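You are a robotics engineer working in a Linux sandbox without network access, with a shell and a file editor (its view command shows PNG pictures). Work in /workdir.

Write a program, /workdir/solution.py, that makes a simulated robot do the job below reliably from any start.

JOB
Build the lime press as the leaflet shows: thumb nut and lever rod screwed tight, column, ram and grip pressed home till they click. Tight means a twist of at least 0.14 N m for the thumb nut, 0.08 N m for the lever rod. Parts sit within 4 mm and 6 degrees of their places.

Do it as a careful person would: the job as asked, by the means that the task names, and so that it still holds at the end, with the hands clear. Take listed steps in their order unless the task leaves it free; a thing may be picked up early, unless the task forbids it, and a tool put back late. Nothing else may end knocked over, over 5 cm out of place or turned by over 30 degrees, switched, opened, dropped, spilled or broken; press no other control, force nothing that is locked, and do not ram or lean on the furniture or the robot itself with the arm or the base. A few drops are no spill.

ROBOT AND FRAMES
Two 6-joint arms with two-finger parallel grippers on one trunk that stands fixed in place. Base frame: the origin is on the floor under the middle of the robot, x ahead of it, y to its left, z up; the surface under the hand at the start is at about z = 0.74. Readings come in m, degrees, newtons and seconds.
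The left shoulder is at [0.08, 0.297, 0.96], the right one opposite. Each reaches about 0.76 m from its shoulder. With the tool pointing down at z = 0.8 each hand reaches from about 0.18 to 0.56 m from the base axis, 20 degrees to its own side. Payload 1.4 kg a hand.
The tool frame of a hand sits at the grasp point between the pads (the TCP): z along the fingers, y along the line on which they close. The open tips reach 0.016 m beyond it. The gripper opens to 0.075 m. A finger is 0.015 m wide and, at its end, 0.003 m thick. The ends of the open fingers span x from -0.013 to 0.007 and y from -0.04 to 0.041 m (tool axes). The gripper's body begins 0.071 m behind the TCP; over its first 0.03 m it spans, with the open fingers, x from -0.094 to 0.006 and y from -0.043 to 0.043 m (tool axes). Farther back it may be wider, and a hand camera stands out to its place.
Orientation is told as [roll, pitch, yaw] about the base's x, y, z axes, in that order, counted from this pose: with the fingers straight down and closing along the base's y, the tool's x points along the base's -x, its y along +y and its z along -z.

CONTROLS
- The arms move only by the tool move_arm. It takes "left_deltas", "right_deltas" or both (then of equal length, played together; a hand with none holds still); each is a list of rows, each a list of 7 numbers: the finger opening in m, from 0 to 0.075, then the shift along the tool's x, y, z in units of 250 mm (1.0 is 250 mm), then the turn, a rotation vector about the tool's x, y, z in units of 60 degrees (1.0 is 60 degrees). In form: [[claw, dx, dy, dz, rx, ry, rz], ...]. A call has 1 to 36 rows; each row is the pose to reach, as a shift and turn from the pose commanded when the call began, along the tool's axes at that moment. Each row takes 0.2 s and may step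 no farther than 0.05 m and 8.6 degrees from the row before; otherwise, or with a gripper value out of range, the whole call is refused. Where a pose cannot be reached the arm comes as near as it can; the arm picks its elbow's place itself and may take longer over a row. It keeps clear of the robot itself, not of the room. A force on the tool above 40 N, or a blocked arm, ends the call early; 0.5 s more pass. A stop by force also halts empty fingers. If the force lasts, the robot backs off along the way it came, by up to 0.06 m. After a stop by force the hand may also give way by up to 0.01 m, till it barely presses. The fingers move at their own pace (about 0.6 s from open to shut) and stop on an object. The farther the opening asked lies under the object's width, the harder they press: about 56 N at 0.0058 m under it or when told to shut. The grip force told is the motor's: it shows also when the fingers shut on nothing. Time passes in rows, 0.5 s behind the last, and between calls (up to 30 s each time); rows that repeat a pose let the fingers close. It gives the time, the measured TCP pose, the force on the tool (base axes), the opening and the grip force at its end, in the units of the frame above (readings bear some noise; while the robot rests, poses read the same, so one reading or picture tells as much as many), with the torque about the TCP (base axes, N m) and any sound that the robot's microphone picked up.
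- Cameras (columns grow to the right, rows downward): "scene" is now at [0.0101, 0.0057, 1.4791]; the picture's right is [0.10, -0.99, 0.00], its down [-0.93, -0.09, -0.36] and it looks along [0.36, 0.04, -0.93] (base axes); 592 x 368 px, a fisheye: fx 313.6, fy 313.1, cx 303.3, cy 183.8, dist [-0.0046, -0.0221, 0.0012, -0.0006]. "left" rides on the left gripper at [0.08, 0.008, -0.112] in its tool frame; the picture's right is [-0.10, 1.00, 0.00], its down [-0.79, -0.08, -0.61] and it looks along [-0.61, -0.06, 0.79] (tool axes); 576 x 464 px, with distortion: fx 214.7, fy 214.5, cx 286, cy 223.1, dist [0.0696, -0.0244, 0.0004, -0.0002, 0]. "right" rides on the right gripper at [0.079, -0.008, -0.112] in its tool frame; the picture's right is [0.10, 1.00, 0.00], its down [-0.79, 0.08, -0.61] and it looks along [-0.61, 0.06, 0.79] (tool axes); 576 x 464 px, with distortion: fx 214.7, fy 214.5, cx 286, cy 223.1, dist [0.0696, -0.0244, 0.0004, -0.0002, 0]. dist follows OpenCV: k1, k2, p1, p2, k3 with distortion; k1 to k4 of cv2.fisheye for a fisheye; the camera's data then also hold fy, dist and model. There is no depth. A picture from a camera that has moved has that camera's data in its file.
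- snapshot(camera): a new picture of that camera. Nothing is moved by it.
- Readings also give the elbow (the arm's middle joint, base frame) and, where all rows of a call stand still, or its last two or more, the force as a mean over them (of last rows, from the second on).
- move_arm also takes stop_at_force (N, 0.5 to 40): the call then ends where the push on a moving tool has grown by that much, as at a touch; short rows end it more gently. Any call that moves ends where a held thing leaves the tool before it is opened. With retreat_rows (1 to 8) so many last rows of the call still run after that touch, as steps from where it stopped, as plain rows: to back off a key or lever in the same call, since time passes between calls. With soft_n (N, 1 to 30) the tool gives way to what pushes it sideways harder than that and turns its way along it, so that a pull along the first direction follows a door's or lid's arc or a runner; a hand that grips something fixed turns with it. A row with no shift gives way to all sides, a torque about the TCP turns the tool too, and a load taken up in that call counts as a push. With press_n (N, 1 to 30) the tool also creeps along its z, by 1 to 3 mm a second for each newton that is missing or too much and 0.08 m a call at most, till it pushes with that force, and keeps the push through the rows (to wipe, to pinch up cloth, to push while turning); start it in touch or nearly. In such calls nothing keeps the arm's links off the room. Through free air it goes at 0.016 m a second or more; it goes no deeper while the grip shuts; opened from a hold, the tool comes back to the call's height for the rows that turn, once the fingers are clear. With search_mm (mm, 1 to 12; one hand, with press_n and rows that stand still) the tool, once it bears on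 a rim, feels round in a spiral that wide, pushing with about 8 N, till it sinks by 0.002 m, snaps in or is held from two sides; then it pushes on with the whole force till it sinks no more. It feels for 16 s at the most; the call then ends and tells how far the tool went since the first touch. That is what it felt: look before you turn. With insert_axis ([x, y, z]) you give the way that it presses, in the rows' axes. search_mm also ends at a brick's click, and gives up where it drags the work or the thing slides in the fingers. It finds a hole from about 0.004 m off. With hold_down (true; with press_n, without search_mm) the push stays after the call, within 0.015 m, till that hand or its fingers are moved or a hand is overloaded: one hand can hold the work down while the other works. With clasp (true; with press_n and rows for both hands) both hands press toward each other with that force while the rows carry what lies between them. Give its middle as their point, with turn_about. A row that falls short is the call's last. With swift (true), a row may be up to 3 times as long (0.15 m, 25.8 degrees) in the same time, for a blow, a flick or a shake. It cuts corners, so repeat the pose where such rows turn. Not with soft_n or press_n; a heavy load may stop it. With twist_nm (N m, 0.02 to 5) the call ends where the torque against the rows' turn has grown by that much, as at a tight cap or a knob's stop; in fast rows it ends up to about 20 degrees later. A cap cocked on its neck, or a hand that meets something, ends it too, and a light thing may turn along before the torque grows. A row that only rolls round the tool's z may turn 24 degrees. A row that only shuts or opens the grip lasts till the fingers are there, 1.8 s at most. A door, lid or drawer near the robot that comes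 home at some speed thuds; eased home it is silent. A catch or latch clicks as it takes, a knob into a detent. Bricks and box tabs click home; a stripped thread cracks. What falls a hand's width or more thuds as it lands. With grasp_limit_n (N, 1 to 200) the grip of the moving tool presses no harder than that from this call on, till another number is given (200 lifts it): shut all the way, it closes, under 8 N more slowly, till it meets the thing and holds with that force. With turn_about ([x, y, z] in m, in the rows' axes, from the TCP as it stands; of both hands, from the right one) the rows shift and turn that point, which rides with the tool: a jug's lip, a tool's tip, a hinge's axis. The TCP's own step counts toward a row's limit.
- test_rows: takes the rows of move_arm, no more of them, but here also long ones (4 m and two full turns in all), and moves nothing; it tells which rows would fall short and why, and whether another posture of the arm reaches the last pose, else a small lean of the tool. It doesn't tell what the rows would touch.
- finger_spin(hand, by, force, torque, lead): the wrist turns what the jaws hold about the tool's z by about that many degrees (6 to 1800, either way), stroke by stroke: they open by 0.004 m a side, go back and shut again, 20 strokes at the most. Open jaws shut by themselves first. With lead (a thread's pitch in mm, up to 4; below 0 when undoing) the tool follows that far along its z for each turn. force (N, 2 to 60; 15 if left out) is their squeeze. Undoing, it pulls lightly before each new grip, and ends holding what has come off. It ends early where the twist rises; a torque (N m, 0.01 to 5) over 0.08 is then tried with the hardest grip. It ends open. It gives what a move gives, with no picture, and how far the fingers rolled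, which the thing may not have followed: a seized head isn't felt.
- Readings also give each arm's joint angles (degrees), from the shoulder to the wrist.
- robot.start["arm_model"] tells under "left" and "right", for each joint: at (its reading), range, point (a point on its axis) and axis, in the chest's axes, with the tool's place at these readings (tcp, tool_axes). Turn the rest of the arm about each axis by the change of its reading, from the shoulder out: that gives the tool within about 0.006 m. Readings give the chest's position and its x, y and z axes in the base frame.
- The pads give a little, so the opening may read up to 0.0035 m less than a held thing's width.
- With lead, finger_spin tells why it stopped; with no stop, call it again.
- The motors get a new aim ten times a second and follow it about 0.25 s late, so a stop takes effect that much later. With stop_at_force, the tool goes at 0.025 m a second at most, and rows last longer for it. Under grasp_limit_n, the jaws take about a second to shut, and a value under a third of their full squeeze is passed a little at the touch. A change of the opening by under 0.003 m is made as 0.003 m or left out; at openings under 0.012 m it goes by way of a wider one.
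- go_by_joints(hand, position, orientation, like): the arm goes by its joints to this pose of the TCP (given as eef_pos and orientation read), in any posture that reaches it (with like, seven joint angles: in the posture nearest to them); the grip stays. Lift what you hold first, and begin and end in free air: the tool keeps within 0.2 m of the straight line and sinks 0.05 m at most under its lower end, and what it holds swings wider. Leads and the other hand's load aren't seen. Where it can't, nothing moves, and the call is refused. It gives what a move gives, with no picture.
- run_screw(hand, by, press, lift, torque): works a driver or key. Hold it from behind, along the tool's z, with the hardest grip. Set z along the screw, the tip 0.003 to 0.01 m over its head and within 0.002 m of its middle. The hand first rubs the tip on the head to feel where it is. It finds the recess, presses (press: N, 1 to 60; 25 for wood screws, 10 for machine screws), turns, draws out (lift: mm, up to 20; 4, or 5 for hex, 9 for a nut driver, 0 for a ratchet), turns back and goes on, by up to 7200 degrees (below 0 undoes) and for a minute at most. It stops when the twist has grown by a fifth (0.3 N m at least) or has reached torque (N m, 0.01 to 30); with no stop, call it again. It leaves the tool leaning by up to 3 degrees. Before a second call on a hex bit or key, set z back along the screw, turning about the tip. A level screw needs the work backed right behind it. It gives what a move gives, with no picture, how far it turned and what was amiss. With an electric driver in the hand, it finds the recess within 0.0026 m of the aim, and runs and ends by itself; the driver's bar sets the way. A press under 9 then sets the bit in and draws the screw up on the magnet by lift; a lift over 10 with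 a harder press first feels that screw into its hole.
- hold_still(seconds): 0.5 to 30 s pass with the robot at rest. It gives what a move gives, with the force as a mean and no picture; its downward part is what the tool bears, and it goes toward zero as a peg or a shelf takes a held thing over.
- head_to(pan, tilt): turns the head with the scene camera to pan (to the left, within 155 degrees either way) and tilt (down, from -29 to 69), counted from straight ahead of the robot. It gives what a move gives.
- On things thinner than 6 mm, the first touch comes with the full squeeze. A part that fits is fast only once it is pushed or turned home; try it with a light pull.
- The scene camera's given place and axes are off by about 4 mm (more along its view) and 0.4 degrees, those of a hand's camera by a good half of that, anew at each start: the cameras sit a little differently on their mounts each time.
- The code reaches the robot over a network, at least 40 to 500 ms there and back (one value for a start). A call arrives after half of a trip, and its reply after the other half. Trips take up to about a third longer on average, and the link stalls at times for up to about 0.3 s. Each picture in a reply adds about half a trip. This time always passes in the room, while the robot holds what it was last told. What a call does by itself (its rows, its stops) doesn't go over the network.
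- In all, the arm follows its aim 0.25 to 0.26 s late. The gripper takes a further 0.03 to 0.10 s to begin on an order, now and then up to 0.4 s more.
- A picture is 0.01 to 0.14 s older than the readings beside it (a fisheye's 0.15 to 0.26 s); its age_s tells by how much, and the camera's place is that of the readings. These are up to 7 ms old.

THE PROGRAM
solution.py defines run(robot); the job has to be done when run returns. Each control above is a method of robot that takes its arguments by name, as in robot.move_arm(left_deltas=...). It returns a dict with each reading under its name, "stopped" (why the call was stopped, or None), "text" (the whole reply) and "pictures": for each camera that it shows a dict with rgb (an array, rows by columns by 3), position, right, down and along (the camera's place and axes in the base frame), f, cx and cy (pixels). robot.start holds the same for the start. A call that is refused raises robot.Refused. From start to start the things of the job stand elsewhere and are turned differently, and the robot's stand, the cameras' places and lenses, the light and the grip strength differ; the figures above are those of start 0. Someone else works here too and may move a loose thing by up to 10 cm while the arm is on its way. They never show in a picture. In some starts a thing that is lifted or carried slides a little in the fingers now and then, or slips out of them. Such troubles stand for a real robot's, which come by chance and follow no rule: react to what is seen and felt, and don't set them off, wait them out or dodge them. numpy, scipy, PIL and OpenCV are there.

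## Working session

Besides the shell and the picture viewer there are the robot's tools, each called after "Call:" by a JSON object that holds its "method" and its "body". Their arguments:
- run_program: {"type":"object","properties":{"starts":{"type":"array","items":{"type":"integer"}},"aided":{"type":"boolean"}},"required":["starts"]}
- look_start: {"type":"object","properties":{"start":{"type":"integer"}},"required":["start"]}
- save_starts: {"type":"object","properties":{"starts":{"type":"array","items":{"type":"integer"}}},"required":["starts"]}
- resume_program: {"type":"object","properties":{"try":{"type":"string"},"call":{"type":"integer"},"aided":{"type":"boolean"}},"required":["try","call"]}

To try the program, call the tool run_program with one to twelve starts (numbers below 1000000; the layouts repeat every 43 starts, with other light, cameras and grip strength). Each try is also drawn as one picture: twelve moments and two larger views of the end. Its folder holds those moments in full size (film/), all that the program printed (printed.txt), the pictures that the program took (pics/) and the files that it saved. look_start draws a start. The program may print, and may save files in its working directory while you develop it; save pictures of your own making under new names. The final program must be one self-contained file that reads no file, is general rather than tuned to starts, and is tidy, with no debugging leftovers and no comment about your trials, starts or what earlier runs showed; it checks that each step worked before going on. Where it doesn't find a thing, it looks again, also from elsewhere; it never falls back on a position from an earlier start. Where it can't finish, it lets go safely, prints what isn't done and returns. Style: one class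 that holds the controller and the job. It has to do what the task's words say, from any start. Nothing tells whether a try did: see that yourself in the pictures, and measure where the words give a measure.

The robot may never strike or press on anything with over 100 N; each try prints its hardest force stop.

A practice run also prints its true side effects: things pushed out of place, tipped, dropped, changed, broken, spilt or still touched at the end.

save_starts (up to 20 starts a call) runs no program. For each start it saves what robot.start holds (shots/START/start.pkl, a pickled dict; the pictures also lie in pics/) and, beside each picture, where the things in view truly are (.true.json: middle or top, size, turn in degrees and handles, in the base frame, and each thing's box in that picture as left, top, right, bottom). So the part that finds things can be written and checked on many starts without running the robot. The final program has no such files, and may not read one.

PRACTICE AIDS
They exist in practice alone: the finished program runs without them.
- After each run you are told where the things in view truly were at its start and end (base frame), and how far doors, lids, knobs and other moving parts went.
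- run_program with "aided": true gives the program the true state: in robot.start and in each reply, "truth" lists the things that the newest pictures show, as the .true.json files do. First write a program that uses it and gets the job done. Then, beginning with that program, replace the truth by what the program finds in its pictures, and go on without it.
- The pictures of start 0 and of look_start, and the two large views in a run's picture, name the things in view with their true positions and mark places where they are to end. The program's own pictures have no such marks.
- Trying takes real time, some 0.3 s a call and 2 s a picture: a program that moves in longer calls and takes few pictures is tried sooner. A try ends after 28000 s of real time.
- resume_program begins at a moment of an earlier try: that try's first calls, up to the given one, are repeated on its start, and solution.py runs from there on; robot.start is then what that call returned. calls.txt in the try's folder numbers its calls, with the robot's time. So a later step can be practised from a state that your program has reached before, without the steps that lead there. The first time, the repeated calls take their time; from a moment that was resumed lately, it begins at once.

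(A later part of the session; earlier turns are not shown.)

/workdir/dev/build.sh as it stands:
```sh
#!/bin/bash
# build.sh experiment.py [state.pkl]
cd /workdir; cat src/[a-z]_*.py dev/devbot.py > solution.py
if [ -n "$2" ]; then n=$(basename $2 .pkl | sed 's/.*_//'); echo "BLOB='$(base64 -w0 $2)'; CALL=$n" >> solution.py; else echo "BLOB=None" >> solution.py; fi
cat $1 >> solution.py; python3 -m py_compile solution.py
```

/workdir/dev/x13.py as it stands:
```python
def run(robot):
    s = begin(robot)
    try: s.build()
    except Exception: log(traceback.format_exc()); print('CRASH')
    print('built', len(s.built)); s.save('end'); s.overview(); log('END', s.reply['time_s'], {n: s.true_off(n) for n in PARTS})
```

```bash
cd /workdir && cat dev/devbot.py && cat dev/lg.sh
```

```text
# ================= development layer
import pickle, base64, time, traceback, sys
np.set_printoptions(precision=2, suppress=True, linewidth=200)
TRUE = {'press base': 'base', 'square column': 'column', 'juice cup': 'cup', 'ring arm': 'ring arm', 'funnel': 'funnel', 'strainer cone': 'strainer',
        'pressing dome': 'dome', 'spacer sleeve': 'sleeve', 'gear head': 'gear head', 'thumb nut': 'nut', 'ram': 'ram', 'lever rod': 'rod', 'lever grip': 'grip', 'parts holder': 'holder', 'leaflet': 'leaflet'}
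MID = {'ring arm': (-46, 0), 'gear head': (-36, -11)}
U = np.array([1e3, 1e3, 1e3, 57.3, 57.3, 57.3])
def true_pose(t):
    n = TRUE[t['name']]; yaw = (t['yaw'] + (0 if n == 'holder' else 90)) * DEG
    if n == 'grip' and t['foot_top_z'][1] - t['foot_top_z'][0] < 0.04:
        return pose(t['centre'], rotation((0, 0, yaw)) @ rotation((0, np.pi / 2, 0))) @ pose((0, 0, -0.027))
    return upright(*t['centre'][:2], t['foot_top_z'][0], yaw) @ pose((*(-np.array(MID.get(n, (0, 0))) * MM), 0))
class Spy:
    def __init__(s, robot): s.r = robot; s.start = robot.start; s.Refused = robot.Refused; s.n = 0; s.truth = {}; s.note(robot.start); s.trace = []
    def note(s, r):
        for t in r.get('truth') or []:
            if t['name'] in TRUE and not (t['name'] in ('parts holder', 'leaflet') and t['centre'][1] > 0.33): s.truth[TRUE[t['name']]] = dict(t, n=s.n)
    def __getattr__(s, k):
        def call(**kw):
            r = getattr(s.r, k)(**kw); s.n += 1; s.note(r)
            extra = [l for l in r['text'].split('\n') if not l.startswith(('left', 'right', 'chest', 'head', 'time', 'stops so'))] if k != 'snapshot' else []
            if 'out of reach' in r['text']: extra = [l for l in r['text'].split('\n') if 'reach' in l]
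            if extra: log('   >>', s.n, extra)
            return r
        return call
TRACE = []
LOG = open('log.txt', 'w')
def log(*a): print(*a, file=LOG, flush=True)
class Dev(PressBuilder):
    keep = True
    def __init__(s, robot):
        super().__init__(Spy(robot))
    def look(s, arm):
        v = super().look(arm)
        if s.keep: s.dump(v, arm.side)
        return v
    def overview(s, pan=0):
        v = super().overview(pan); s.dump(v, 'scene'); return v
    def dump(s, v, side):
        pickle.dump(dict(view={k: x for k, x in vars(v).items() if k not in ('tones', 'arm')}, side=side, state={k: x for k, x in vars(s).items() if k not in ('robot', 'reply', 'trace')}, why=sys._getframe(3).f_code.co_name + ' ' + sys._getframe(2).f_code.co_name, widths={k: x for k, x in s.reply.items() if 'width' in k}, things=dict(s.things), truth={k: t for k, t in s.robot.truth.items() if t['n'] == s.robot.n},
                         arms={h: (s.tool(a), s.width(a), a.held and dict(vars(a.held))) for h, a in s.arms.items()}), open(f'v{s.robot.n:04d}.pkl', 'wb'))
    def fit_things(s, view, names, frame, cov, places=None):
        r = super().fit_things(view, names, frame, cov, places); s.fits = getattr(s, 'fits', []) + ['%s%.0f/%d' % (names[0][:2] if names[0] != 'base' else 'P', r.share * 100, r.count)]; return r
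    def send(s, arm, aims, **options):
        q0 = arm.q
        try: return super().send(arm, aims, **options)
        finally: TRACE.append(dict(n=s.robot.n, side=arm.side, who=sys._getframe(2).f_code.co_name, q0=q0, aim=arm.aim, q=arm.q, heading=arm.heading, bias=arm.bias.copy(), friction=arm.friction, F=s.reply[arm.side + '_contact_force'], M=s.reply[arm.side + '_moment'], w=s.width(arm), grip=s.reply[arm.side + '_gripper_force'], held=arm.held and (arm.held.name, arm.held.pose), tool=s.tool(arm)))
    def check_hold(s, arm, views, doubts, touching=False):
        before = arm.held.pose; r = super().check_hold(arm, views, doubts, touching); s.flush(); n = arm.held.name; t = s.robot.truth.get(n)
        s.fits = ['%s%.0f/%d' % (k[:2], f.share * 100, f.count) for k, fs in r.fits.items() for f in fs] + ['worth %.2f' % r.worth]
        off = apply(inv(s.things['base']) @ r.places[n], SHAPES[n].middle) - apply(inv(s.true_base()), t['centre']) if t and t['n'] >= s.robot.n - 1 else np.zeros(3)
        if r.slid or norm(off) > 0.005 or r.worth < 0.36: log('   HOLD', s.robot.n, len(views), n, 'slid' if r.slid else 'same', short(untwist(r.pose @ inv(before)) * U), 'error', short(off * 1e3), t and t['tilt'], ' '.join(s.fits))
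        return r
    def flush(s):
        f, s.fits = getattr(s, 'fits', []), []
        return ' '.join(f[-10:])
    def save(s, tag):
        pickle.dump(TRACE, open('trace.pkl', 'wb')); state = {k: v for k, v in vars(s).items() if k not in ('robot', 'reply')}
        pickle.dump(state, open(f"state_{tag.replace(' ', '')}_{s.robot.n}.pkl", 'wb')); log('== state', tag, s.robot.n, 't', s.reply.get('time_s'))
    @classmethod
    def resumed(cls, robot, blob, n):
        s = cls.__new__(cls); vars(s).update(pickle.loads(base64.b64decode(blob))); s.robot = Spy(robot); s.robot.n = n; s.reply = robot.start
        if 'left_eef_pos' not in s.reply: s.take_reply(s.robot.hold_still(seconds=0.5))
        return s
    def true_base(s):
        b = s.bench; return upright(round(b[0, 3] / 0.05 + 0.1) * 0.05 - 0.005, round((b[1, 3] - 0.03) / 0.05) * 0.05 + 0.03, TABLE)
    def error(s, n):
        t = s.robot.truth.get(n)
        if t is None or n not in s.things: return None
        return short((apply(inv(s.things['base']) @ s.things[n], SHAPES[n].middle) - apply(inv(s.true_base()), t['centre'])) * 1e3) + ('' if t['n'] >= s.robot.n - 1 else 'old')
    def survey(s):
        if 'base' in s.things: return
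        super().survey(); s.flush(); log('survey', {n: s.error(n) for n in LOOSE}, 'leaflet' in s.things); s.save('survey')
    def sight_load(s, arm, touching=False):
        s.flush(); r = super().sight_load(arm, touching); log('   load', s.robot.n, 'touch' * touching, 'est', s.where(arm), 'true', s.true_off(arm.held.name), s.flush()); return r
    def where(s, arm): return short(untwist(inv(s.things['base'] @ PARTS[arm.held.name].seat) @ s.tool(arm) @ arm.held.pose) * U)
    def true_off(s, n):
        t = s.robot.truth.get(n)
        if t is None or t['n'] < s.robot.n - 1: return None
        return '%s yaw %d tilt %d' % (short((inv(s.true_base() @ PARTS[n].seat) @ np.r_[t['centre'], 1])[:3] * 1e3 - (*MID.get(n, (0, 0)), SHAPES[n].size[2] * 500)), t['yaw'] + 90, t['tilt'])
    def confirm(s, name, T, views):
        r = super().confirm(name, T, views); s.fits = getattr(s, 'fits', []) + ['%s~%.2f' % (name, r.share)]; return r
    def sight_part(s, arm, name):
        before = s.error(name); s.flush()
        try: super().sight_part(arm, name)
        finally: log('   part', s.robot.n, name, 'error', before, '->', s.error(name), s.flush())
    def search(s, name):
        log('   search', name, s.robot.n, s.error(name)); s.save('search'); super().search(name); log('   found', s.error(name), 'tilt %.0f' % (tilt_of(s.things[name]) / DEG), 'true tilt', s.robot.truth.get(name, {}).get('tilt'), s.flush())
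    def tell(s, arm, tag, pic=False):
        log('  ', tag, s.robot.n, s.where(arm), 'F', s.reply[arm.side + '_contact_force'], 'w', s.width(arm), *((s.look(s.other(arm)) and s.true_off(arm.held.name),) if pic else ()))
    def plan(s, name, early=False):
        t = time.process_time(); p = super().plan(name, early)
        if p and np.isfinite(p.score) and not np.allclose(p.take.tool, p.take.square): log('   SKEW', short(untwist(inv(p.take.square) @ p.take.tool) * U))
        if p and np.isfinite(p.score): log('---', name, 'early' * early, p.arm.side, p.take.kind, 'score %.1f' % p.score, 'stop', None if p.stop is None else short(np.r_[p.stop.pose[:2, 3] * 1e3, tilt_of(p.stop.pose) / DEG, tilt_of(p.stop.rest) / DEG]), 'cpu %.1f' % (time.process_time() - t), 't', s.reply.get('time_s'))
        return p
    def probe(s, arm, aside):
        super().probe(arm, aside); s.tell(arm, 'probe')
    def sinks(s, arm):
        r = super().sinks(arm)
        return r
    def stir(s, arm, *a, **k):
        super().stir(arm, *a, **k); s.tell(arm, 'stir')
    def lower(s, arm):
        s.save(arm.held.name + 'in'); super().lower(arm); s.tell(arm, 'lowered')
    def centre(s, arm):
        super().centre(arm); s.tell(arm, 'centred')
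    def wind(s, arm, goal):
        m = super().wind(arm, goal)
        log('   swing %.0f h %.2f' % (goal / DEG, s.unscrewed[arm.held.name] * 1e3), s.where(arm), 'M %.2f' % m, s.reply[arm.side + '_contact_force'], 'w', s.width(arm), s.true_off(arm.held.name))
        return m
    def screw(s, arm):
        super().screw(arm); log('   swing tight'); log('   tight', s.robot.n, '%.2f' % (s.unscrewed[arm.held.name] * 1e3), s.reply[arm.side + '_moment'][2])
    def put_down(s, arm, *a):
        n = arm.held.name; super().put_down(arm, *a); log('   put down', s.robot.n, n)
    def press(s, arm, force, rows=3):
        r = super().press(arm, force, rows); s.tell(arm, 'press %g' % force); return r
    def is_seated(s, arm, name):
        s.flush(); r = super().is_seated(arm, name)
        log('   seated', name, r, short(untwist(inv(s.things['base'] @ PARTS[name].seat) @ s.things[name]) * U), 'true', s.true_off(name), s.flush()); return r
    def recover(s, arm):
        if arm.side == 'left': log('!!! trouble', s.robot.n, sys.exc_info()[1]); s.save('trouble')
        super().recover(arm)
    def install(s, name):
        if name in s.built: return
        super().install(name); s.save(name)
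def short(v): return '[' + ' '.join('%.1f' % x for x in v) + ']'
def begin(robot):
    return Dev.resumed(robot, BLOB, CALL) if BLOB else Dev(robot)
#!/bin/bash
# lg.sh run from-pattern to-pattern [lines] [width]
grep -v "swing\|== state" /workdir/runs/$1/log.txt | sed -n "/$2/,/$3/p" | head -${4:-30} | cut -c1-${5:-170}
```

```bash
cd /workdir && export OMP_NUM_THREADS=1 OPENBLAS_NUM_THREADS=1 && dev/build.sh dev/x13.py && cp -r src bak/src_032 && echo ok
```

```text
ok
```

Call:
{"method": "run_program", "body": {"starts": [86,99,98,130,131,132,133,138,140,143,146,147], "aided": true}}

```text
start 86: the program ran to its end; ended at 2093 s after 994 calls; force stops 0; side effects: none; picture: runs/032_start86/film.png
truly, at the start (base frame, m): juice cup middle [0.267, 0.058, 0.767], turned -174.0 degrees; ring arm middle [0.465, 0.171, 0.757], turned 47.0 degrees; funnel middle [0.46, -0.33, 0.784], turned -94.0 degrees; strainer cone middle [0.299, 0.305, 0.752], turned 76.0 degrees; pressing dome middle [0.222, -0.294, 0.76], turned 103.0 degrees; spacer sleeve middle [0.22, 0.182, 0.759], turned 22.0 degrees; gear head middle [0.452, 0.318, 0.756], turned -138.0 degrees; square column middle [0.464, -0.264, 0.853], turned -94.0 degrees; thumb nut middle [0.434, -0.184, 0.749], turned -33.0 degrees; ram middle [0.456, -0.383, 0.797], turned -94.0 degrees; lever rod middle [0.454, -0.423, 0.803], turned -94.0 degrees; lever grip middle [0.305, -0.304, 0.752], turned -88.0 degrees; parts holder middle [0.459, -0.336, 0.767], turned -94.0 degrees; press base middle [0.395, -0.07, 0.764], turned -90.0 degrees; crank middle [0.449, 0.518, 0.762], turned -82.0 degrees; leaflet middle [0.681, 0.079, 0.873], turned -86.0 degrees
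truly, at the end (base frame, m): juice cup middle [0.369, -0.07, 0.787], turned 50.0 degrees; ring arm middle [0.399, -0.07, 0.856], turned -90.0 degrees; strainer cone middle [0.37, -0.071, 0.867], turned 15.0 degrees; pressing dome middle [0.371, -0.07, 0.878], turned -166.0 degrees; spacer sleeve middle [0.445, -0.07, 0.893], turned -180.0 degrees; gear head middle [0.409, -0.081, 0.927], turned -90.0 degrees; square column middle [0.445, -0.07, 0.859], turned -90.0 degrees; thumb nut middle [0.445, -0.07, 0.953], turned -54.0 degrees; ram middle [0.37, -0.07, 0.929], turned 15.0 degrees; lever rod middle [0.404, -0.096, 0.973], turned -60.0 degrees; lever grip middle [0.403, -0.096, 1.007], turned -7.0 degrees; crank middle [0.449, 0.518, 0.762], turned -82.0 degrees; bearing block middle [0.45, 0.625, 0.752], turned -84.0 degrees; bearing block middle [0.45, 0.68, 0.752], turned -96.0 degrees; steel comb middle [0.549, 0.503, 0.781], turned -90.0 degrees; steel comb middle [0.549, 0.617, 0.781], turned -90.0 degrees
Trouble: the right arm fell short: stopped in row 7 (right hand): the held thing left the tool; the commanded pose is now the measured one
Trouble: the grip is not where it was
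built 12

start 99: the program ran to its end; ended at 1625 s after 812 calls; force stops 0; side effects: none; picture: runs/032_start99/film.png
truly, at the start (base frame, m): juice cup middle [0.447, 0.161, 0.767], turned 158.0 degrees; ring arm middle [0.469, 0.295, 0.757], turned 8.0 degrees; funnel middle [0.457, -0.277, 0.784], turned -89.0 degrees; strainer cone middle [0.219, 0.205, 0.752], turned 53.0 degrees; pressing dome middle [0.612, -0.348, 0.76], turned 115.0 degrees; spacer sleeve middle [0.298, 0.163, 0.759], turned 43.0 degrees; gear head middle [0.221, 0.059, 0.756], turned -78.0 degrees; square column middle [0.456, -0.211, 0.853], turned -89.0 degrees; thumb nut middle [0.299, -0.177, 0.749], turned 127.0 degrees; ram middle [0.459, -0.331, 0.797], turned -89.0 degrees; lever rod middle [0.46, -0.371, 0.803], turned -89.0 degrees; lever grip middle [0.605, -0.229, 0.752], turned -105.0 degrees; press base middle [0.395, -0.02, 0.764], turned -90.0 degrees; parts holder middle [0.458, -0.283, 0.767], turned -89.0 degrees
truly, at the end (base frame, m): juice cup middle [0.369, -0.02, 0.787], turned -127.0 degrees; ring arm middle [0.399, -0.02, 0.856], turned -90.0 degrees; funnel middle [0.371, -0.019, 0.841], turned -164.0 degrees; strainer cone middle [0.37, -0.019, 0.867], turned -52.0 degrees; pressing dome middle [0.371, -0.02, 0.878], turned 130.0 degrees; gear head middle [0.409, -0.031, 0.927], turned -90.0 degrees; square column middle [0.445, -0.02, 0.859], turned -90.0 degrees; thumb nut middle [0.445, -0.02, 0.953], turned 69.0 degrees; ram middle [0.37, -0.02, 0.929], turned 30.0 degrees; lever rod middle [0.404, -0.047, 0.972], turned -60.0 degrees; lever grip middle [0.403, -0.048, 1.006], turned -176.0 degrees; crank middle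 [0.449, 0.568, 0.762], turned -82.0 degrees; bearing block middle [0.45, 0.675, 0.752], turned -84.0 degrees; bearing block middle [0.45, 0.73, 0.752], turned -96.0 degrees
Trouble: the ring arm is not where it was
Trouble: the left arm fell short: stopped in row 6 (left hand): the held thing left the tool; the commanded pose is now the measured one
built 12

start 98: the program ran to its end; ended at 1576 s after 683 calls; force stops 0; side effects: none; picture: runs/032_start98/film.png
truly, at the start (base frame, m): juice cup middle [0.227, 0.141, 0.767], turned -70.0 degrees; ring arm middle [0.606, 0.369, 0.757], turned 80.0 degrees; funnel middle [0.457, -0.151, 0.784], turned -88.0 degrees; strainer cone middle [0.264, 0.351, 0.752], turned 83.0 degrees; pressing dome middle [0.351, -0.209, 0.76], turned 128.0 degrees; spacer sleeve middle [0.468, 0.296, 0.759], turned 96.0 degrees; gear head middle [0.34, 0.483, 0.756], turned -178.0 degrees; square column middle [0.456, -0.085, 0.853], turned -88.0 degrees; thumb nut middle [0.536, 0.143, 0.749], turned -96.0 degrees; ram middle [0.459, -0.205, 0.797], turned -88.0 degrees; lever rod middle [0.46, -0.245, 0.803], turned -88.0 degrees; lever grip middle [0.358, -0.038, 0.752], turned -101.0 degrees; parts holder middle [0.458, -0.157, 0.767], turned -88.0 degrees; press base middle [0.395, 0.13, 0.764], turned -90.0 degrees
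truly, at the end (base frame, m): juice cup middle [0.37, 0.13, 0.787], turned -162.0 degrees; ring arm middle [0.399, 0.13, 0.856], turned -90.0 degrees; funnel middle [0.371, 0.13, 0.841], turned -149.0 degrees; strainer cone middle [0.371, 0.13, 0.867], turned -21.0 degrees; pressing dome middle [0.371, 0.131, 0.878], turned -141.0 degrees; gear head middle [0.409, 0.119, 0.927], turned -90.0 degrees; square column middle [0.445, 0.13, 0.859], turned -90.0 degrees; thumb nut middle [0.445, 0.13, 0.953], turned -8.0 degrees; ram middle [0.37, 0.131, 0.929], turned 0.0 degrees; lever rod middle [0.404, 0.103, 0.972], turned 0.0 degrees; lever grip middle [0.403, 0.102, 1.006], turned -138.0 degrees; crank middle [0.449, 0.718, 0.762], turned -82.0 degrees
Trouble: the cup is not where it was
Trouble: the right arm fell short: stopped in row 4 (right hand): the arm was blocked; the commanded pose is now the measured one
built 12

start 130: the program ran to its end; ended at 1690 s after 661 calls; force stops 0; side effects: none; picture: runs/032_start130/film.png
truly, at the start (base frame, m): juice cup middle [0.234, 0.205, 0.767], turned 20.0 degrees; ring arm middle [0.493, 0.327, 0.757], turned 16.0 degrees; funnel middle [0.412, -0.144, 0.784], turned -109.0 degrees; strainer cone middle [0.266, 0.351, 0.752], turned -40.0 degrees; pressing dome middle [0.295, -0.154, 0.76], turned -21.0 degrees; spacer sleeve middle [0.278, 0.434, 0.759], turned 136.0 degrees; gear head middle [0.374, 0.406, 0.756], turned -19.0 degrees; square column middle [0.433, -0.082, 0.853], turned -109.0 degrees; thumb nut middle [0.53, -0.039, 0.749], turned -128.0 degrees; ram middle [0.395, -0.196, 0.797], turned -109.0 degrees; lever rod middle [0.382, -0.234, 0.803], turned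 -109.0 degrees; lever grip middle [0.22, -0.035, 0.752], turned 33.0 degrees; parts holder middle [0.41, -0.15, 0.767], turned -109.0 degrees; press base middle [0.395, 0.13, 0.764], turned -90.0 degrees
truly, at the end (base frame, m): juice cup middle [0.369, 0.13, 0.787], turned -70.0 degrees; ring arm middle [0.399, 0.13, 0.856], turned -90.0 degrees; funnel middle [0.371, 0.13, 0.841], turned -61.0 degrees; strainer cone middle [0.371, 0.13, 0.867], turned -116.0 degrees; pressing dome middle [0.371, 0.131, 0.878], turned 129.0 degrees; gear head middle [0.409, 0.119, 0.927], turned -90.0 degrees; square column middle [0.445, 0.13, 0.859], turned -90.0 degrees; thumb nut middle [0.445, 0.13, 0.953], turned -125.0 degrees; ram middle [0.37, 0.131, 0.929], turned -30.0 degrees; lever rod middle [0.403, 0.104, 0.973], turned -45.0 degrees; lever grip middle [0.402, 0.103, 1.007], turned -175.0 degrees; crank middle [0.449, 0.718, 0.762], turned -82.0 degrees
built 12

start 131: the program ran to its end; ended at 1754 s after 710 calls; force stops 0; side effects: none; picture: runs/032_start131/film.png
truly, at the start (base frame, m): juice cup middle [0.301, -0.065, 0.767], turned -22.0 degrees; ring arm middle [0.298, 0.159, 0.757], turned -167.0 degrees; funnel middle [0.509, -0.318, 0.784], turned -94.0 degrees; strainer cone middle [0.299, 0.035, 0.752], turned -71.0 degrees; pressing dome middle [0.388, -0.305, 0.76], turned 80.0 degrees; spacer sleeve middle [0.35, 0.298, 0.759], turned 86.0 degrees; gear head middle [0.473, 0.148, 0.756], turned -164.0 degrees; square column middle [0.514, -0.252, 0.853], turned -94.0 degrees; thumb nut middle [0.302, -0.141, 0.749], turned -48.0 degrees; ram middle [0.505, -0.372, 0.797], turned -94.0 degrees; lever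 rod middle [0.502, -0.412, 0.803], turned -94.0 degrees; lever grip middle [0.281, -0.416, 0.752], turned -137.0 degrees; press base middle [0.445, -0.07, 0.764], turned -90.0 degrees; parts holder middle [0.509, -0.324, 0.767], turned -94.0 degrees
truly, at the end (base frame, m): juice cup middle [0.419, -0.07, 0.787], turned 108.0 degrees; ring arm middle [0.449, -0.07, 0.856], turned -90.0 degrees; strainer cone middle [0.419, -0.07, 0.867], turned -9.0 degrees; pressing dome middle [0.421, -0.07, 0.878], turned 50.0 degrees; gear head middle [0.459, -0.081, 0.927], turned -90.0 degrees; square column middle [0.495, -0.07, 0.859], turned -90.0 degrees; thumb nut middle [0.495, -0.07, 0.953], turned -158.0 degrees; ram middle [0.42, -0.071, 0.929], turned 2.0 degrees; lever rod middle [0.454, -0.097, 0.972], turned -60.0 degrees; lever grip middle [0.453, -0.098, 1.007], turned -166.0 degrees; crank middle [0.499, 0.518, 0.762], turned -82.0 degrees; bearing block middle [0.5, 0.625, 0.752], turned -84.0 degrees; bearing block middle [0.5, 0.68, 0.752], turned -96.0 degrees
Trouble: the left arm fell short: stopped in row 6 (left hand): the held thing left the tool; the commanded pose is now the measured one
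Trouble: the strainer is not where it was
built 12

start 132: the program ran to its end; ended at 1589 s after 722 calls; force stops 0; side effects: none; picture: runs/032_start132/film.png
truly, at the start (base frame, m): juice cup middle [0.227, 0.092, 0.767], turned -64.0 degrees; ring arm middle [0.306, 0.488, 0.757], turned -160.0 degrees; funnel middle [0.461, -0.063, 0.784], turned -102.0 degrees; strainer cone middle [0.255, 0.321, 0.752], turned -150.0 degrees; pressing dome middle [0.316, -0.069, 0.76], turned 171.0 degrees; spacer sleeve middle [0.207, 0.233, 0.759], turned 63.0 degrees; gear head middle [0.494, 0.36, 0.756], turned 35.0 degrees; square column middle [0.474, 0.002, 0.853], turned -102.0 degrees; thumb nut middle [0.438, -0.217, 0.749], turned 24.0 degrees; ram middle [0.45, -0.116, 0.797], turned -102.0 degrees; lever rod middle [0.442, -0.155, 0.803], turned -102.0 degrees; lever grip middle [0.252, -0.169, 0.752], turned 95.0 degrees; press base middle [0.395, 0.13, 0.764], turned -90.0 degrees; parts holder middle [0.46, -0.069, 0.767], turned -102.0 degrees
truly, at the end (base frame, m): juice cup middle [0.37, 0.13, 0.787], turned 145.0 degrees; ring arm middle [0.399, 0.13, 0.856], turned -90.0 degrees; funnel middle [0.37, 0.13, 0.841], turned -45.0 degrees; strainer cone middle [0.37, 0.13, 0.867], turned -74.0 degrees; pressing dome middle [0.371, 0.13, 0.878], turned -39.0 degrees; gear head middle [0.409, 0.119, 0.927], turned -90.0 degrees; square column middle [0.445, 0.13, 0.859], turned -90.0 degrees; thumb nut middle [0.445, 0.13, 0.953], turned -37.0 degrees; ram middle [0.37, 0.13, 0.929], turned -29.0 degrees; lever rod middle [0.404, 0.104, 0.973], turned -44.0 degrees; lever grip middle [0.403, 0.104, 1.007],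 turned 178.0 degrees; crank middle [0.449, 0.718, 0.762], turned -82.0 degrees
built 12

start 133: the program ran to its end; ended at 1379 s after 669 calls; force stops 0; side effects: none; picture: runs/032_start133/film.png
truly, at the start (base frame, m): juice cup middle [0.516, 0.208, 0.767], turned -164.0 degrees; ring arm middle [0.519, 0.344, 0.757], turned 117.0 degrees; funnel middle [0.455, -0.13, 0.784], turned -93.0 degrees; strainer cone middle [0.277, 0.281, 0.752], turned 170.0 degrees; pressing dome middle [0.26, -0.028, 0.76], turned 32.0 degrees; spacer sleeve middle [0.299, 0.197, 0.759], turned -109.0 degrees; gear head middle [0.375, 0.343, 0.756], turned 0.0 degrees; square column middle [0.459, -0.064, 0.853], turned -93.0 degrees; thumb nut middle [0.373, -0.244, 0.749], turned -149.0 degrees; ram middle [0.452, -0.184, 0.797], turned -93.0 degrees; lever rod middle [0.45, -0.224, 0.803], turned -93.0 degrees; lever grip middle [0.365, -0.088, 0.752], turned -7.0 degrees; press base middle [0.395, 0.08, 0.764], turned -90.0 degrees; parts holder middle [0.455, -0.136, 0.767], turned -93.0 degrees
truly, at the end (base frame, m): juice cup middle [0.369, 0.08, 0.787], turned -134.0 degrees; ring arm middle [0.399, 0.08, 0.856], turned -90.0 degrees; funnel middle [0.37, 0.08, 0.841], turned -180.0 degrees; strainer cone middle [0.37, 0.08, 0.867], turned 111.0 degrees; pressing dome middle [0.371, 0.081, 0.878], turned -29.0 degrees; spacer sleeve middle [0.445, 0.08, 0.893], turned 0.0 degrees; gear head middle [0.409, 0.069, 0.927], turned -90.0 degrees; square column middle [0.445, 0.08, 0.859], turned -180.0 degrees; thumb nut middle [0.445, 0.08, 0.953], turned -150.0 degrees; ram middle [0.37, 0.08, 0.929], turned -150.0 degrees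; lever rod middle [0.404, 0.053, 0.972], turned -135.0 degrees; lever grip middle [0.403, 0.053, 1.007], turned 165.0 degrees; crank middle [0.449, 0.668, 0.762], turned -82.0 degrees; bearing block middle [0.45, 0.775, 0.752], turned -84.0 degrees
built 12

start 138: the program ran to its end; ended at 1849 s after 596 calls; force stops 0; side effects: none; picture: runs/032_start138/film.png
truly, at the start (base frame, m): juice cup middle [0.338, 0.305, 0.767], turned 97.0 degrees; ring arm middle [0.661, 0.398, 0.757], turned -176.0 degrees; funnel middle [0.593, -0.088, 0.784], turned -80.0 degrees; strainer cone middle [0.314, 0.178, 0.752], turned 149.0 degrees; pressing dome middle [0.372, 0.002, 0.76], turned -154.0 degrees; spacer sleeve middle [0.386, -0.073, 0.759], turned 10.0 degrees; gear head middle [0.485, 0.358, 0.756], turned -31.0 degrees; square column middle [0.581, -0.023, 0.853], turned -80.0 degrees; thumb nut middle [0.286, -0.054, 0.749], turned -93.0 degrees; ram middle [0.603, -0.141, 0.797], turned -80.0 degrees; lever rod middle [0.61, -0.181, 0.803], turned -80.0 degrees; lever grip middle [0.531, -0.12, 0.752], turned 129.0 degrees; press base middle [0.495, 0.13, 0.764], turned -90.0 degrees
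truly, at the end (base frame, m): juice cup middle [0.469, 0.13, 0.787], turned 22.0 degrees; ring arm middle [0.499, 0.13, 0.856], turned -90.0 degrees; funnel middle [0.47, 0.13, 0.841], turned -97.0 degrees; strainer cone middle [0.469, 0.13, 0.867], turned -153.0 degrees; pressing dome middle [0.392, -0.019, 0.758], turned 166.0 degrees; spacer sleeve middle [0.386, -0.073, 0.759], turned 10.0 degrees; gear head middle [0.485, 0.358, 0.756], turned -31.0 degrees; square column middle [0.545, 0.13, 0.859], turned 0.0 degrees; thumb nut middle [0.286, -0.054, 0.749], turned -93.0 degrees; ram middle [0.603, -0.141, 0.797], turned -80.0 degrees; lever rod middle [0.61, -0.181, 0.803], turned -80.0 degrees; lever grip middle [0.531, -0.12, 0.752], turned 129.0 degrees
Trouble: the left arm fell short: stopped in row 14 (left hand): the held thing left the tool; the commanded pose is now the measured one
Trouble: the strainer is not where it was
Trouble: the left arm fell short: stopped in row 7 (left hand): the held thing left the tool; the commanded pose is now the measured one
Trouble: the dome is not where it was
Trouble: the fingers missed the dome
Trouble: the fingers missed the dome
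Trouble: the fingers missed the dome
Trouble: the fingers missed the dome
Trouble: the dome is not where it was
Giving up, because the fingers missed the dome. Not fitted: dome, sleeve, gear head, nut, ram, rod, grip
built 5

start 140: the program ran to its end; ended at 1664 s after 731 calls; force stops 0; side effects: none; picture: runs/032_start140/film.png
truly, at the start (base frame, m): juice cup middle [0.448, 0.17, 0.767], turned 78.0 degrees; ring arm middle [0.49, 0.266, 0.757], turned 78.0 degrees; funnel middle [0.465, -0.226, 0.784], turned -90.0 degrees; strainer cone middle [0.296, 0.275, 0.752], turned 82.0 degrees; pressing dome middle [0.612, -0.282, 0.76], turned 24.0 degrees; spacer sleeve middle [0.382, -0.131, 0.759], turned 166.0 degrees; gear head middle [0.38, 0.372, 0.756], turned 101.0 degrees; square column middle [0.465, -0.16, 0.853], turned -90.0 degrees; thumb nut middle [0.231, -0.093, 0.749], turned -150.0 degrees; ram middle [0.465, -0.28, 0.797], turned -90.0 degrees; lever rod middle [0.465, -0.32, 0.803], turned -90.0 degrees; lever grip middle [0.518, -0.076, 0.752], turned 179.0 degrees; parts holder middle [0.465, -0.232, 0.767], turned -90.0 degrees; press base middle [0.395, 0.03, 0.764], turned -90.0 degrees; crank middle [0.449, 0.618, 0.762], turned -82.0 degrees
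truly, at the end (base frame, m): juice cup middle [0.369, 0.03, 0.787], turned 48.0 degrees; ring arm middle [0.399, 0.03, 0.856], turned -90.0 degrees; funnel middle [0.371, 0.03, 0.841], turned -14.0 degrees; strainer cone middle [0.371, 0.03, 0.867], turned 7.0 degrees; pressing dome middle [0.371, 0.03, 0.878], turned 68.0 degrees; gear head middle [0.409, 0.019, 0.927], turned -90.0 degrees; square column middle [0.445, 0.03, 0.859], turned -90.0 degrees; thumb nut middle [0.445, 0.03, 0.953], turned -66.0 degrees; ram middle [0.37, 0.03, 0.929], turned -14.0 degrees; lever rod middle [0.404, 0.003, 0.972], turned -29.0 degrees; lever grip middle [0.403, 0.002, 1.006], turned 155.0 degrees; crank middle [0.449, 0.618, 0.762], turned -82.0 degrees; bearing block middle [0.45, 0.725, 0.752], turned -84.0 degrees; bearing block middle [0.45, 0.78, 0.752], turned -96.0 degrees; steel comb middle [0.549, 0.603, 0.781], turned -90.0 degrees
Trouble: the fingers missed the dome
built 12

start 143: the program ran to its end; ended at 367 s after 120 calls; force stops 0; side effects: none; picture: runs/032_start143/film.png
truly, at the start (base frame, m): juice cup middle [0.383, 0.01, 0.767], turned 85.0 degrees; ring arm middle [0.508, 0.434, 0.757], turned -97.0 degrees; funnel middle [0.553, -0.081, 0.784], turned -85.0 degrees; strainer cone middle [0.299, 0.281, 0.752], turned -165.0 degrees; pressing dome middle [0.377, -0.197, 0.76], turned 71.0 degrees; spacer sleeve middle [0.289, 0.21, 0.759], turned -76.0 degrees; gear head middle [0.435, 0.307, 0.756], turned -179.0 degrees; square column middle [0.547, -0.015, 0.853], turned -85.0 degrees; thumb nut middle [0.617, 0.242, 0.749], turned 106.0 degrees; ram middle [0.558, -0.135, 0.797], turned -85.0 degrees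; lever rod middle [0.562, -0.175, 0.803], turned -85.0 degrees; lever grip middle [0.41, -0.116, 0.752], turned 11.0 degrees; press base middle [0.495, 0.13, 0.764], turned -90.0 degrees
truly, at the end (base frame, m): juice cup middle [0.383, 0.01, 0.767], turned 85.0 degrees; ring arm middle [0.508, 0.434, 0.757], turned -97.0 degrees; funnel middle [0.553, -0.081, 0.784], turned -84.0 degrees; strainer cone middle [0.299, 0.281, 0.752], turned -165.0 degrees; pressing dome middle [0.377, -0.197, 0.76], turned 71.0 degrees; spacer sleeve middle [0.289, 0.21, 0.759], turned -76.0 degrees; gear head middle [0.435, 0.307, 0.756], turned -179.0 degrees; square column middle [0.442, -0.025, 0.774], turned -85.0 degrees; thumb nut middle [0.617, 0.242, 0.749], turned 106.0 degrees; ram middle [0.558, -0.135, 0.797], turned -85.0 degrees; lever rod middle [0.562, -0.175, 0.803], turned -85.0 degrees; lever grip middle [0.41, -0.116, 0.752], turned 11.0 degrees
Trouble: the left arm cannot reach that far
Trouble: the left arm cannot reach that far
Trouble: the left arm cannot reach that far
Trouble: the left arm cannot reach that far
Trouble: the left arm cannot reach that far
Trouble: the left arm cannot reach that far
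Trouble: the left arm cannot reach that far
Giving up, because the left arm cannot reach that far. Not fitted: column, cup, ring arm, funnel, strainer, dome, sleeve, gear head, nut, ram, rod, grip
built 0

start 146: the program ran to its end; ended at 1373 s after 685 calls; force stops 0; side effects: none; picture: runs/032_start146/film.png
truly, at the start (base frame, m): juice cup middle [0.265, 0.018, 0.767], turned 76.0 degrees; ring arm middle [0.302, 0.205, 0.757], turned 45.0 degrees; funnel middle [0.496, -0.257, 0.784], turned -90.0 degrees; strainer cone middle [0.272, -0.146, 0.752], turned 86.0 degrees; pressing dome middle [0.258, -0.319, 0.76], turned 135.0 degrees; spacer sleeve middle [0.582, -0.013, 0.759], turned -98.0 degrees; gear head middle [0.463, 0.182, 0.756], turned 163.0 degrees; square column middle [0.496, -0.191, 0.853], turned -90.0 degrees; thumb nut middle [0.346, -0.177, 0.749], turned -18.0 degrees; ram middle [0.497, -0.311, 0.797], turned -90.0 degrees; lever rod middle [0.497, -0.351, 0.803], turned -90.0 degrees; lever grip middle [0.395, -0.31, 0.752], turned 48.0 degrees; press base middle [0.445, -0.02, 0.764], turned -90.0 degrees; parts holder middle [0.496, -0.263, 0.767], turned -90.0 degrees
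truly, at the end (base frame, m): juice cup middle [0.42, -0.021, 0.787], turned -29.0 degrees; ring arm middle [0.449, -0.02, 0.856], turned -90.0 degrees; funnel middle [0.421, -0.02, 0.841], turned -49.0 degrees; strainer cone middle [0.42, -0.019, 0.867], turned 146.0 degrees; pressing dome middle [0.421, -0.019, 0.878], turned 77.0 degrees; spacer sleeve middle [0.495, -0.02, 0.893], turned 180.0 degrees; gear head middle [0.459, -0.031, 0.927], turned -90.0 degrees; square column middle [0.495, -0.02, 0.859], turned -90.0 degrees; thumb nut middle [0.495, -0.02, 0.953], turned -111.0 degrees; ram middle [0.42, -0.019, 0.929], turned 1.0 degrees; lever rod middle [0.454, -0.047, 0.972], turned -30.0 degrees; lever grip middle [0.453, -0.047, 1.007], turned 151.0 degrees; crank middle [0.499, 0.568, 0.762], turned -82.0 degrees; bearing block middle [0.5, 0.675, 0.752], turned -84.0 degrees
built 12

start 147: the program ran to its end; ended at 1525 s after 747 calls; force stops 0; side effects: none; picture: runs/032_start147/film.png
truly, at the start (base frame, m): juice cup middle [0.349, 0.257, 0.767], turned 80.0 degrees; ring arm middle [0.22, 0.262, 0.757], turned 23.0 degrees; funnel middle [0.51, -0.189, 0.784], turned -92.0 degrees; strainer cone middle [0.445, 0.242, 0.752], turned -93.0 degrees; pressing dome middle [0.284, -0.256, 0.76], turned -106.0 degrees; spacer sleeve middle [0.379, -0.121, 0.759], turned 85.0 degrees; gear head middle [0.277, 0.434, 0.756], turned 69.0 degrees; square column middle [0.512, -0.123, 0.853], turned -92.0 degrees; thumb nut middle [0.217, -0.17, 0.749], turned -9.0 degrees; ram middle [0.508, -0.243, 0.797], turned -92.0 degrees; lever rod middle [0.507, -0.283, 0.803], turned -92.0 degrees; lever grip middle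 [0.314, -0.086, 0.752], turned 66.0 degrees; press base middle [0.395, 0.08, 0.764], turned -90.0 degrees; parts holder middle [0.51, -0.195, 0.767], turned -92.0 degrees; leaflet middle [0.716, 0.086, 0.873], turned -104.0 degrees
truly, at the end (base frame, m): juice cup middle [0.37, 0.081, 0.787], turned 35.0 degrees; ring arm middle [0.399, 0.08, 0.856], turned -90.0 degrees; funnel middle [0.371, 0.08, 0.841], turned -150.0 degrees; strainer cone middle [0.371, 0.08, 0.867], turned -78.0 degrees; pressing dome middle [0.371, 0.081, 0.878], turned 59.0 degrees; gear head middle [0.409, 0.069, 0.927], turned -90.0 degrees; thumb nut middle [0.445, 0.08, 0.953], turned 68.0 degrees; ram middle [0.37, 0.08, 0.929], turned 0.0 degrees; lever rod middle [0.404, 0.053, 0.972], turned -46.0 degrees; lever grip middle [0.403, 0.052, 1.006], turned 179.0 degrees; crank middle [0.449, 0.668, 0.762], turned -82.0 degrees; bearing block middle [0.45, 0.775, 0.752], turned -84.0 degrees; steel comb middle [0.549, 0.653, 0.781], turned -90.0 degrees
Trouble: the fingers missed the dome
built 12
```

```bash
cd /workdir && cat runs/032_start143/log.txt | cut -c1-220 | head -60
```

```text
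   search sleeve 46 [-1.8 1.1 -0.0]
== state search 46 t 144.1
   found [-3.5 2.4 -0.0] tilt 0 true tilt 0 sleeve~0.08 sleeve~0.37 sleeve~0.38 sleeve~0.26 sleeve~0.39 sleeve~0.28 sleeve~0.36 sleeve~0.06 sleeve~0.07 sleeve~0.07
survey {'holder': '[-0.2 -1.4 0.0]old', 'ring arm': '[0.3 4.1 -0.0]', 'gear head': '[-0.2 0.7 -0.0]', 'sleeve': '[-3.5 2.4 -0.0]', 'grip': '[0.4 -2.9 -0.4]', 'cup': '[-1.1 -0.1 -0.0]', 'strainer': '[-1.9 0.4 0.7]', 'dome
== state survey 85 t 302.4
--- column  left (1, 45, 0) score 5.1 stop None cpu 0.1 t 302.4
   part 88 column error [0.1 -1.7 0.0] -> [0.1 -1.3 0.4] P75/18 ho46/401 co46/218
   HOLD 94 1 column slid [33.4 0.1 31.7 -0.3 2.3 0.2] error [3.7 -1.6 1.1] 0 ba0/0 co50/196 worth 0.53
!!! trouble 94 the left arm cannot reach that far
== state trouble 94 t 326.3
!!! trouble 96 the left arm cannot reach that far
== state trouble 96 t 329.8
!!! trouble 97 the left arm cannot reach that far
== state trouble 97 t 330.9
!!! trouble 98 the left arm cannot reach that far
== state trouble 98 t 331.9
!!! trouble 99 the left arm cannot reach that far
== state trouble 99 t 333.0
!!! trouble 100 the left arm cannot reach that far
== state trouble 100 t 334.1
!!! trouble 101 the left arm cannot reach that far
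== state trouble 101 t 335.1
   put down 118 column
== state end 119 t 366.4
END 366.4 {'column': '[-103.0 -155.0 -85.0] yaw 5 tilt 108', 'cup': '[-87.0 -120.0 -20.0] yaw 175 tilt 0', 'ring arm': '[9.0 304.0 -100.0] yaw -7 tilt 0', 'funnel': '[83.0 -211.0 -57.0] yaw 6 tilt 0', 'strainer': '[-171.
```

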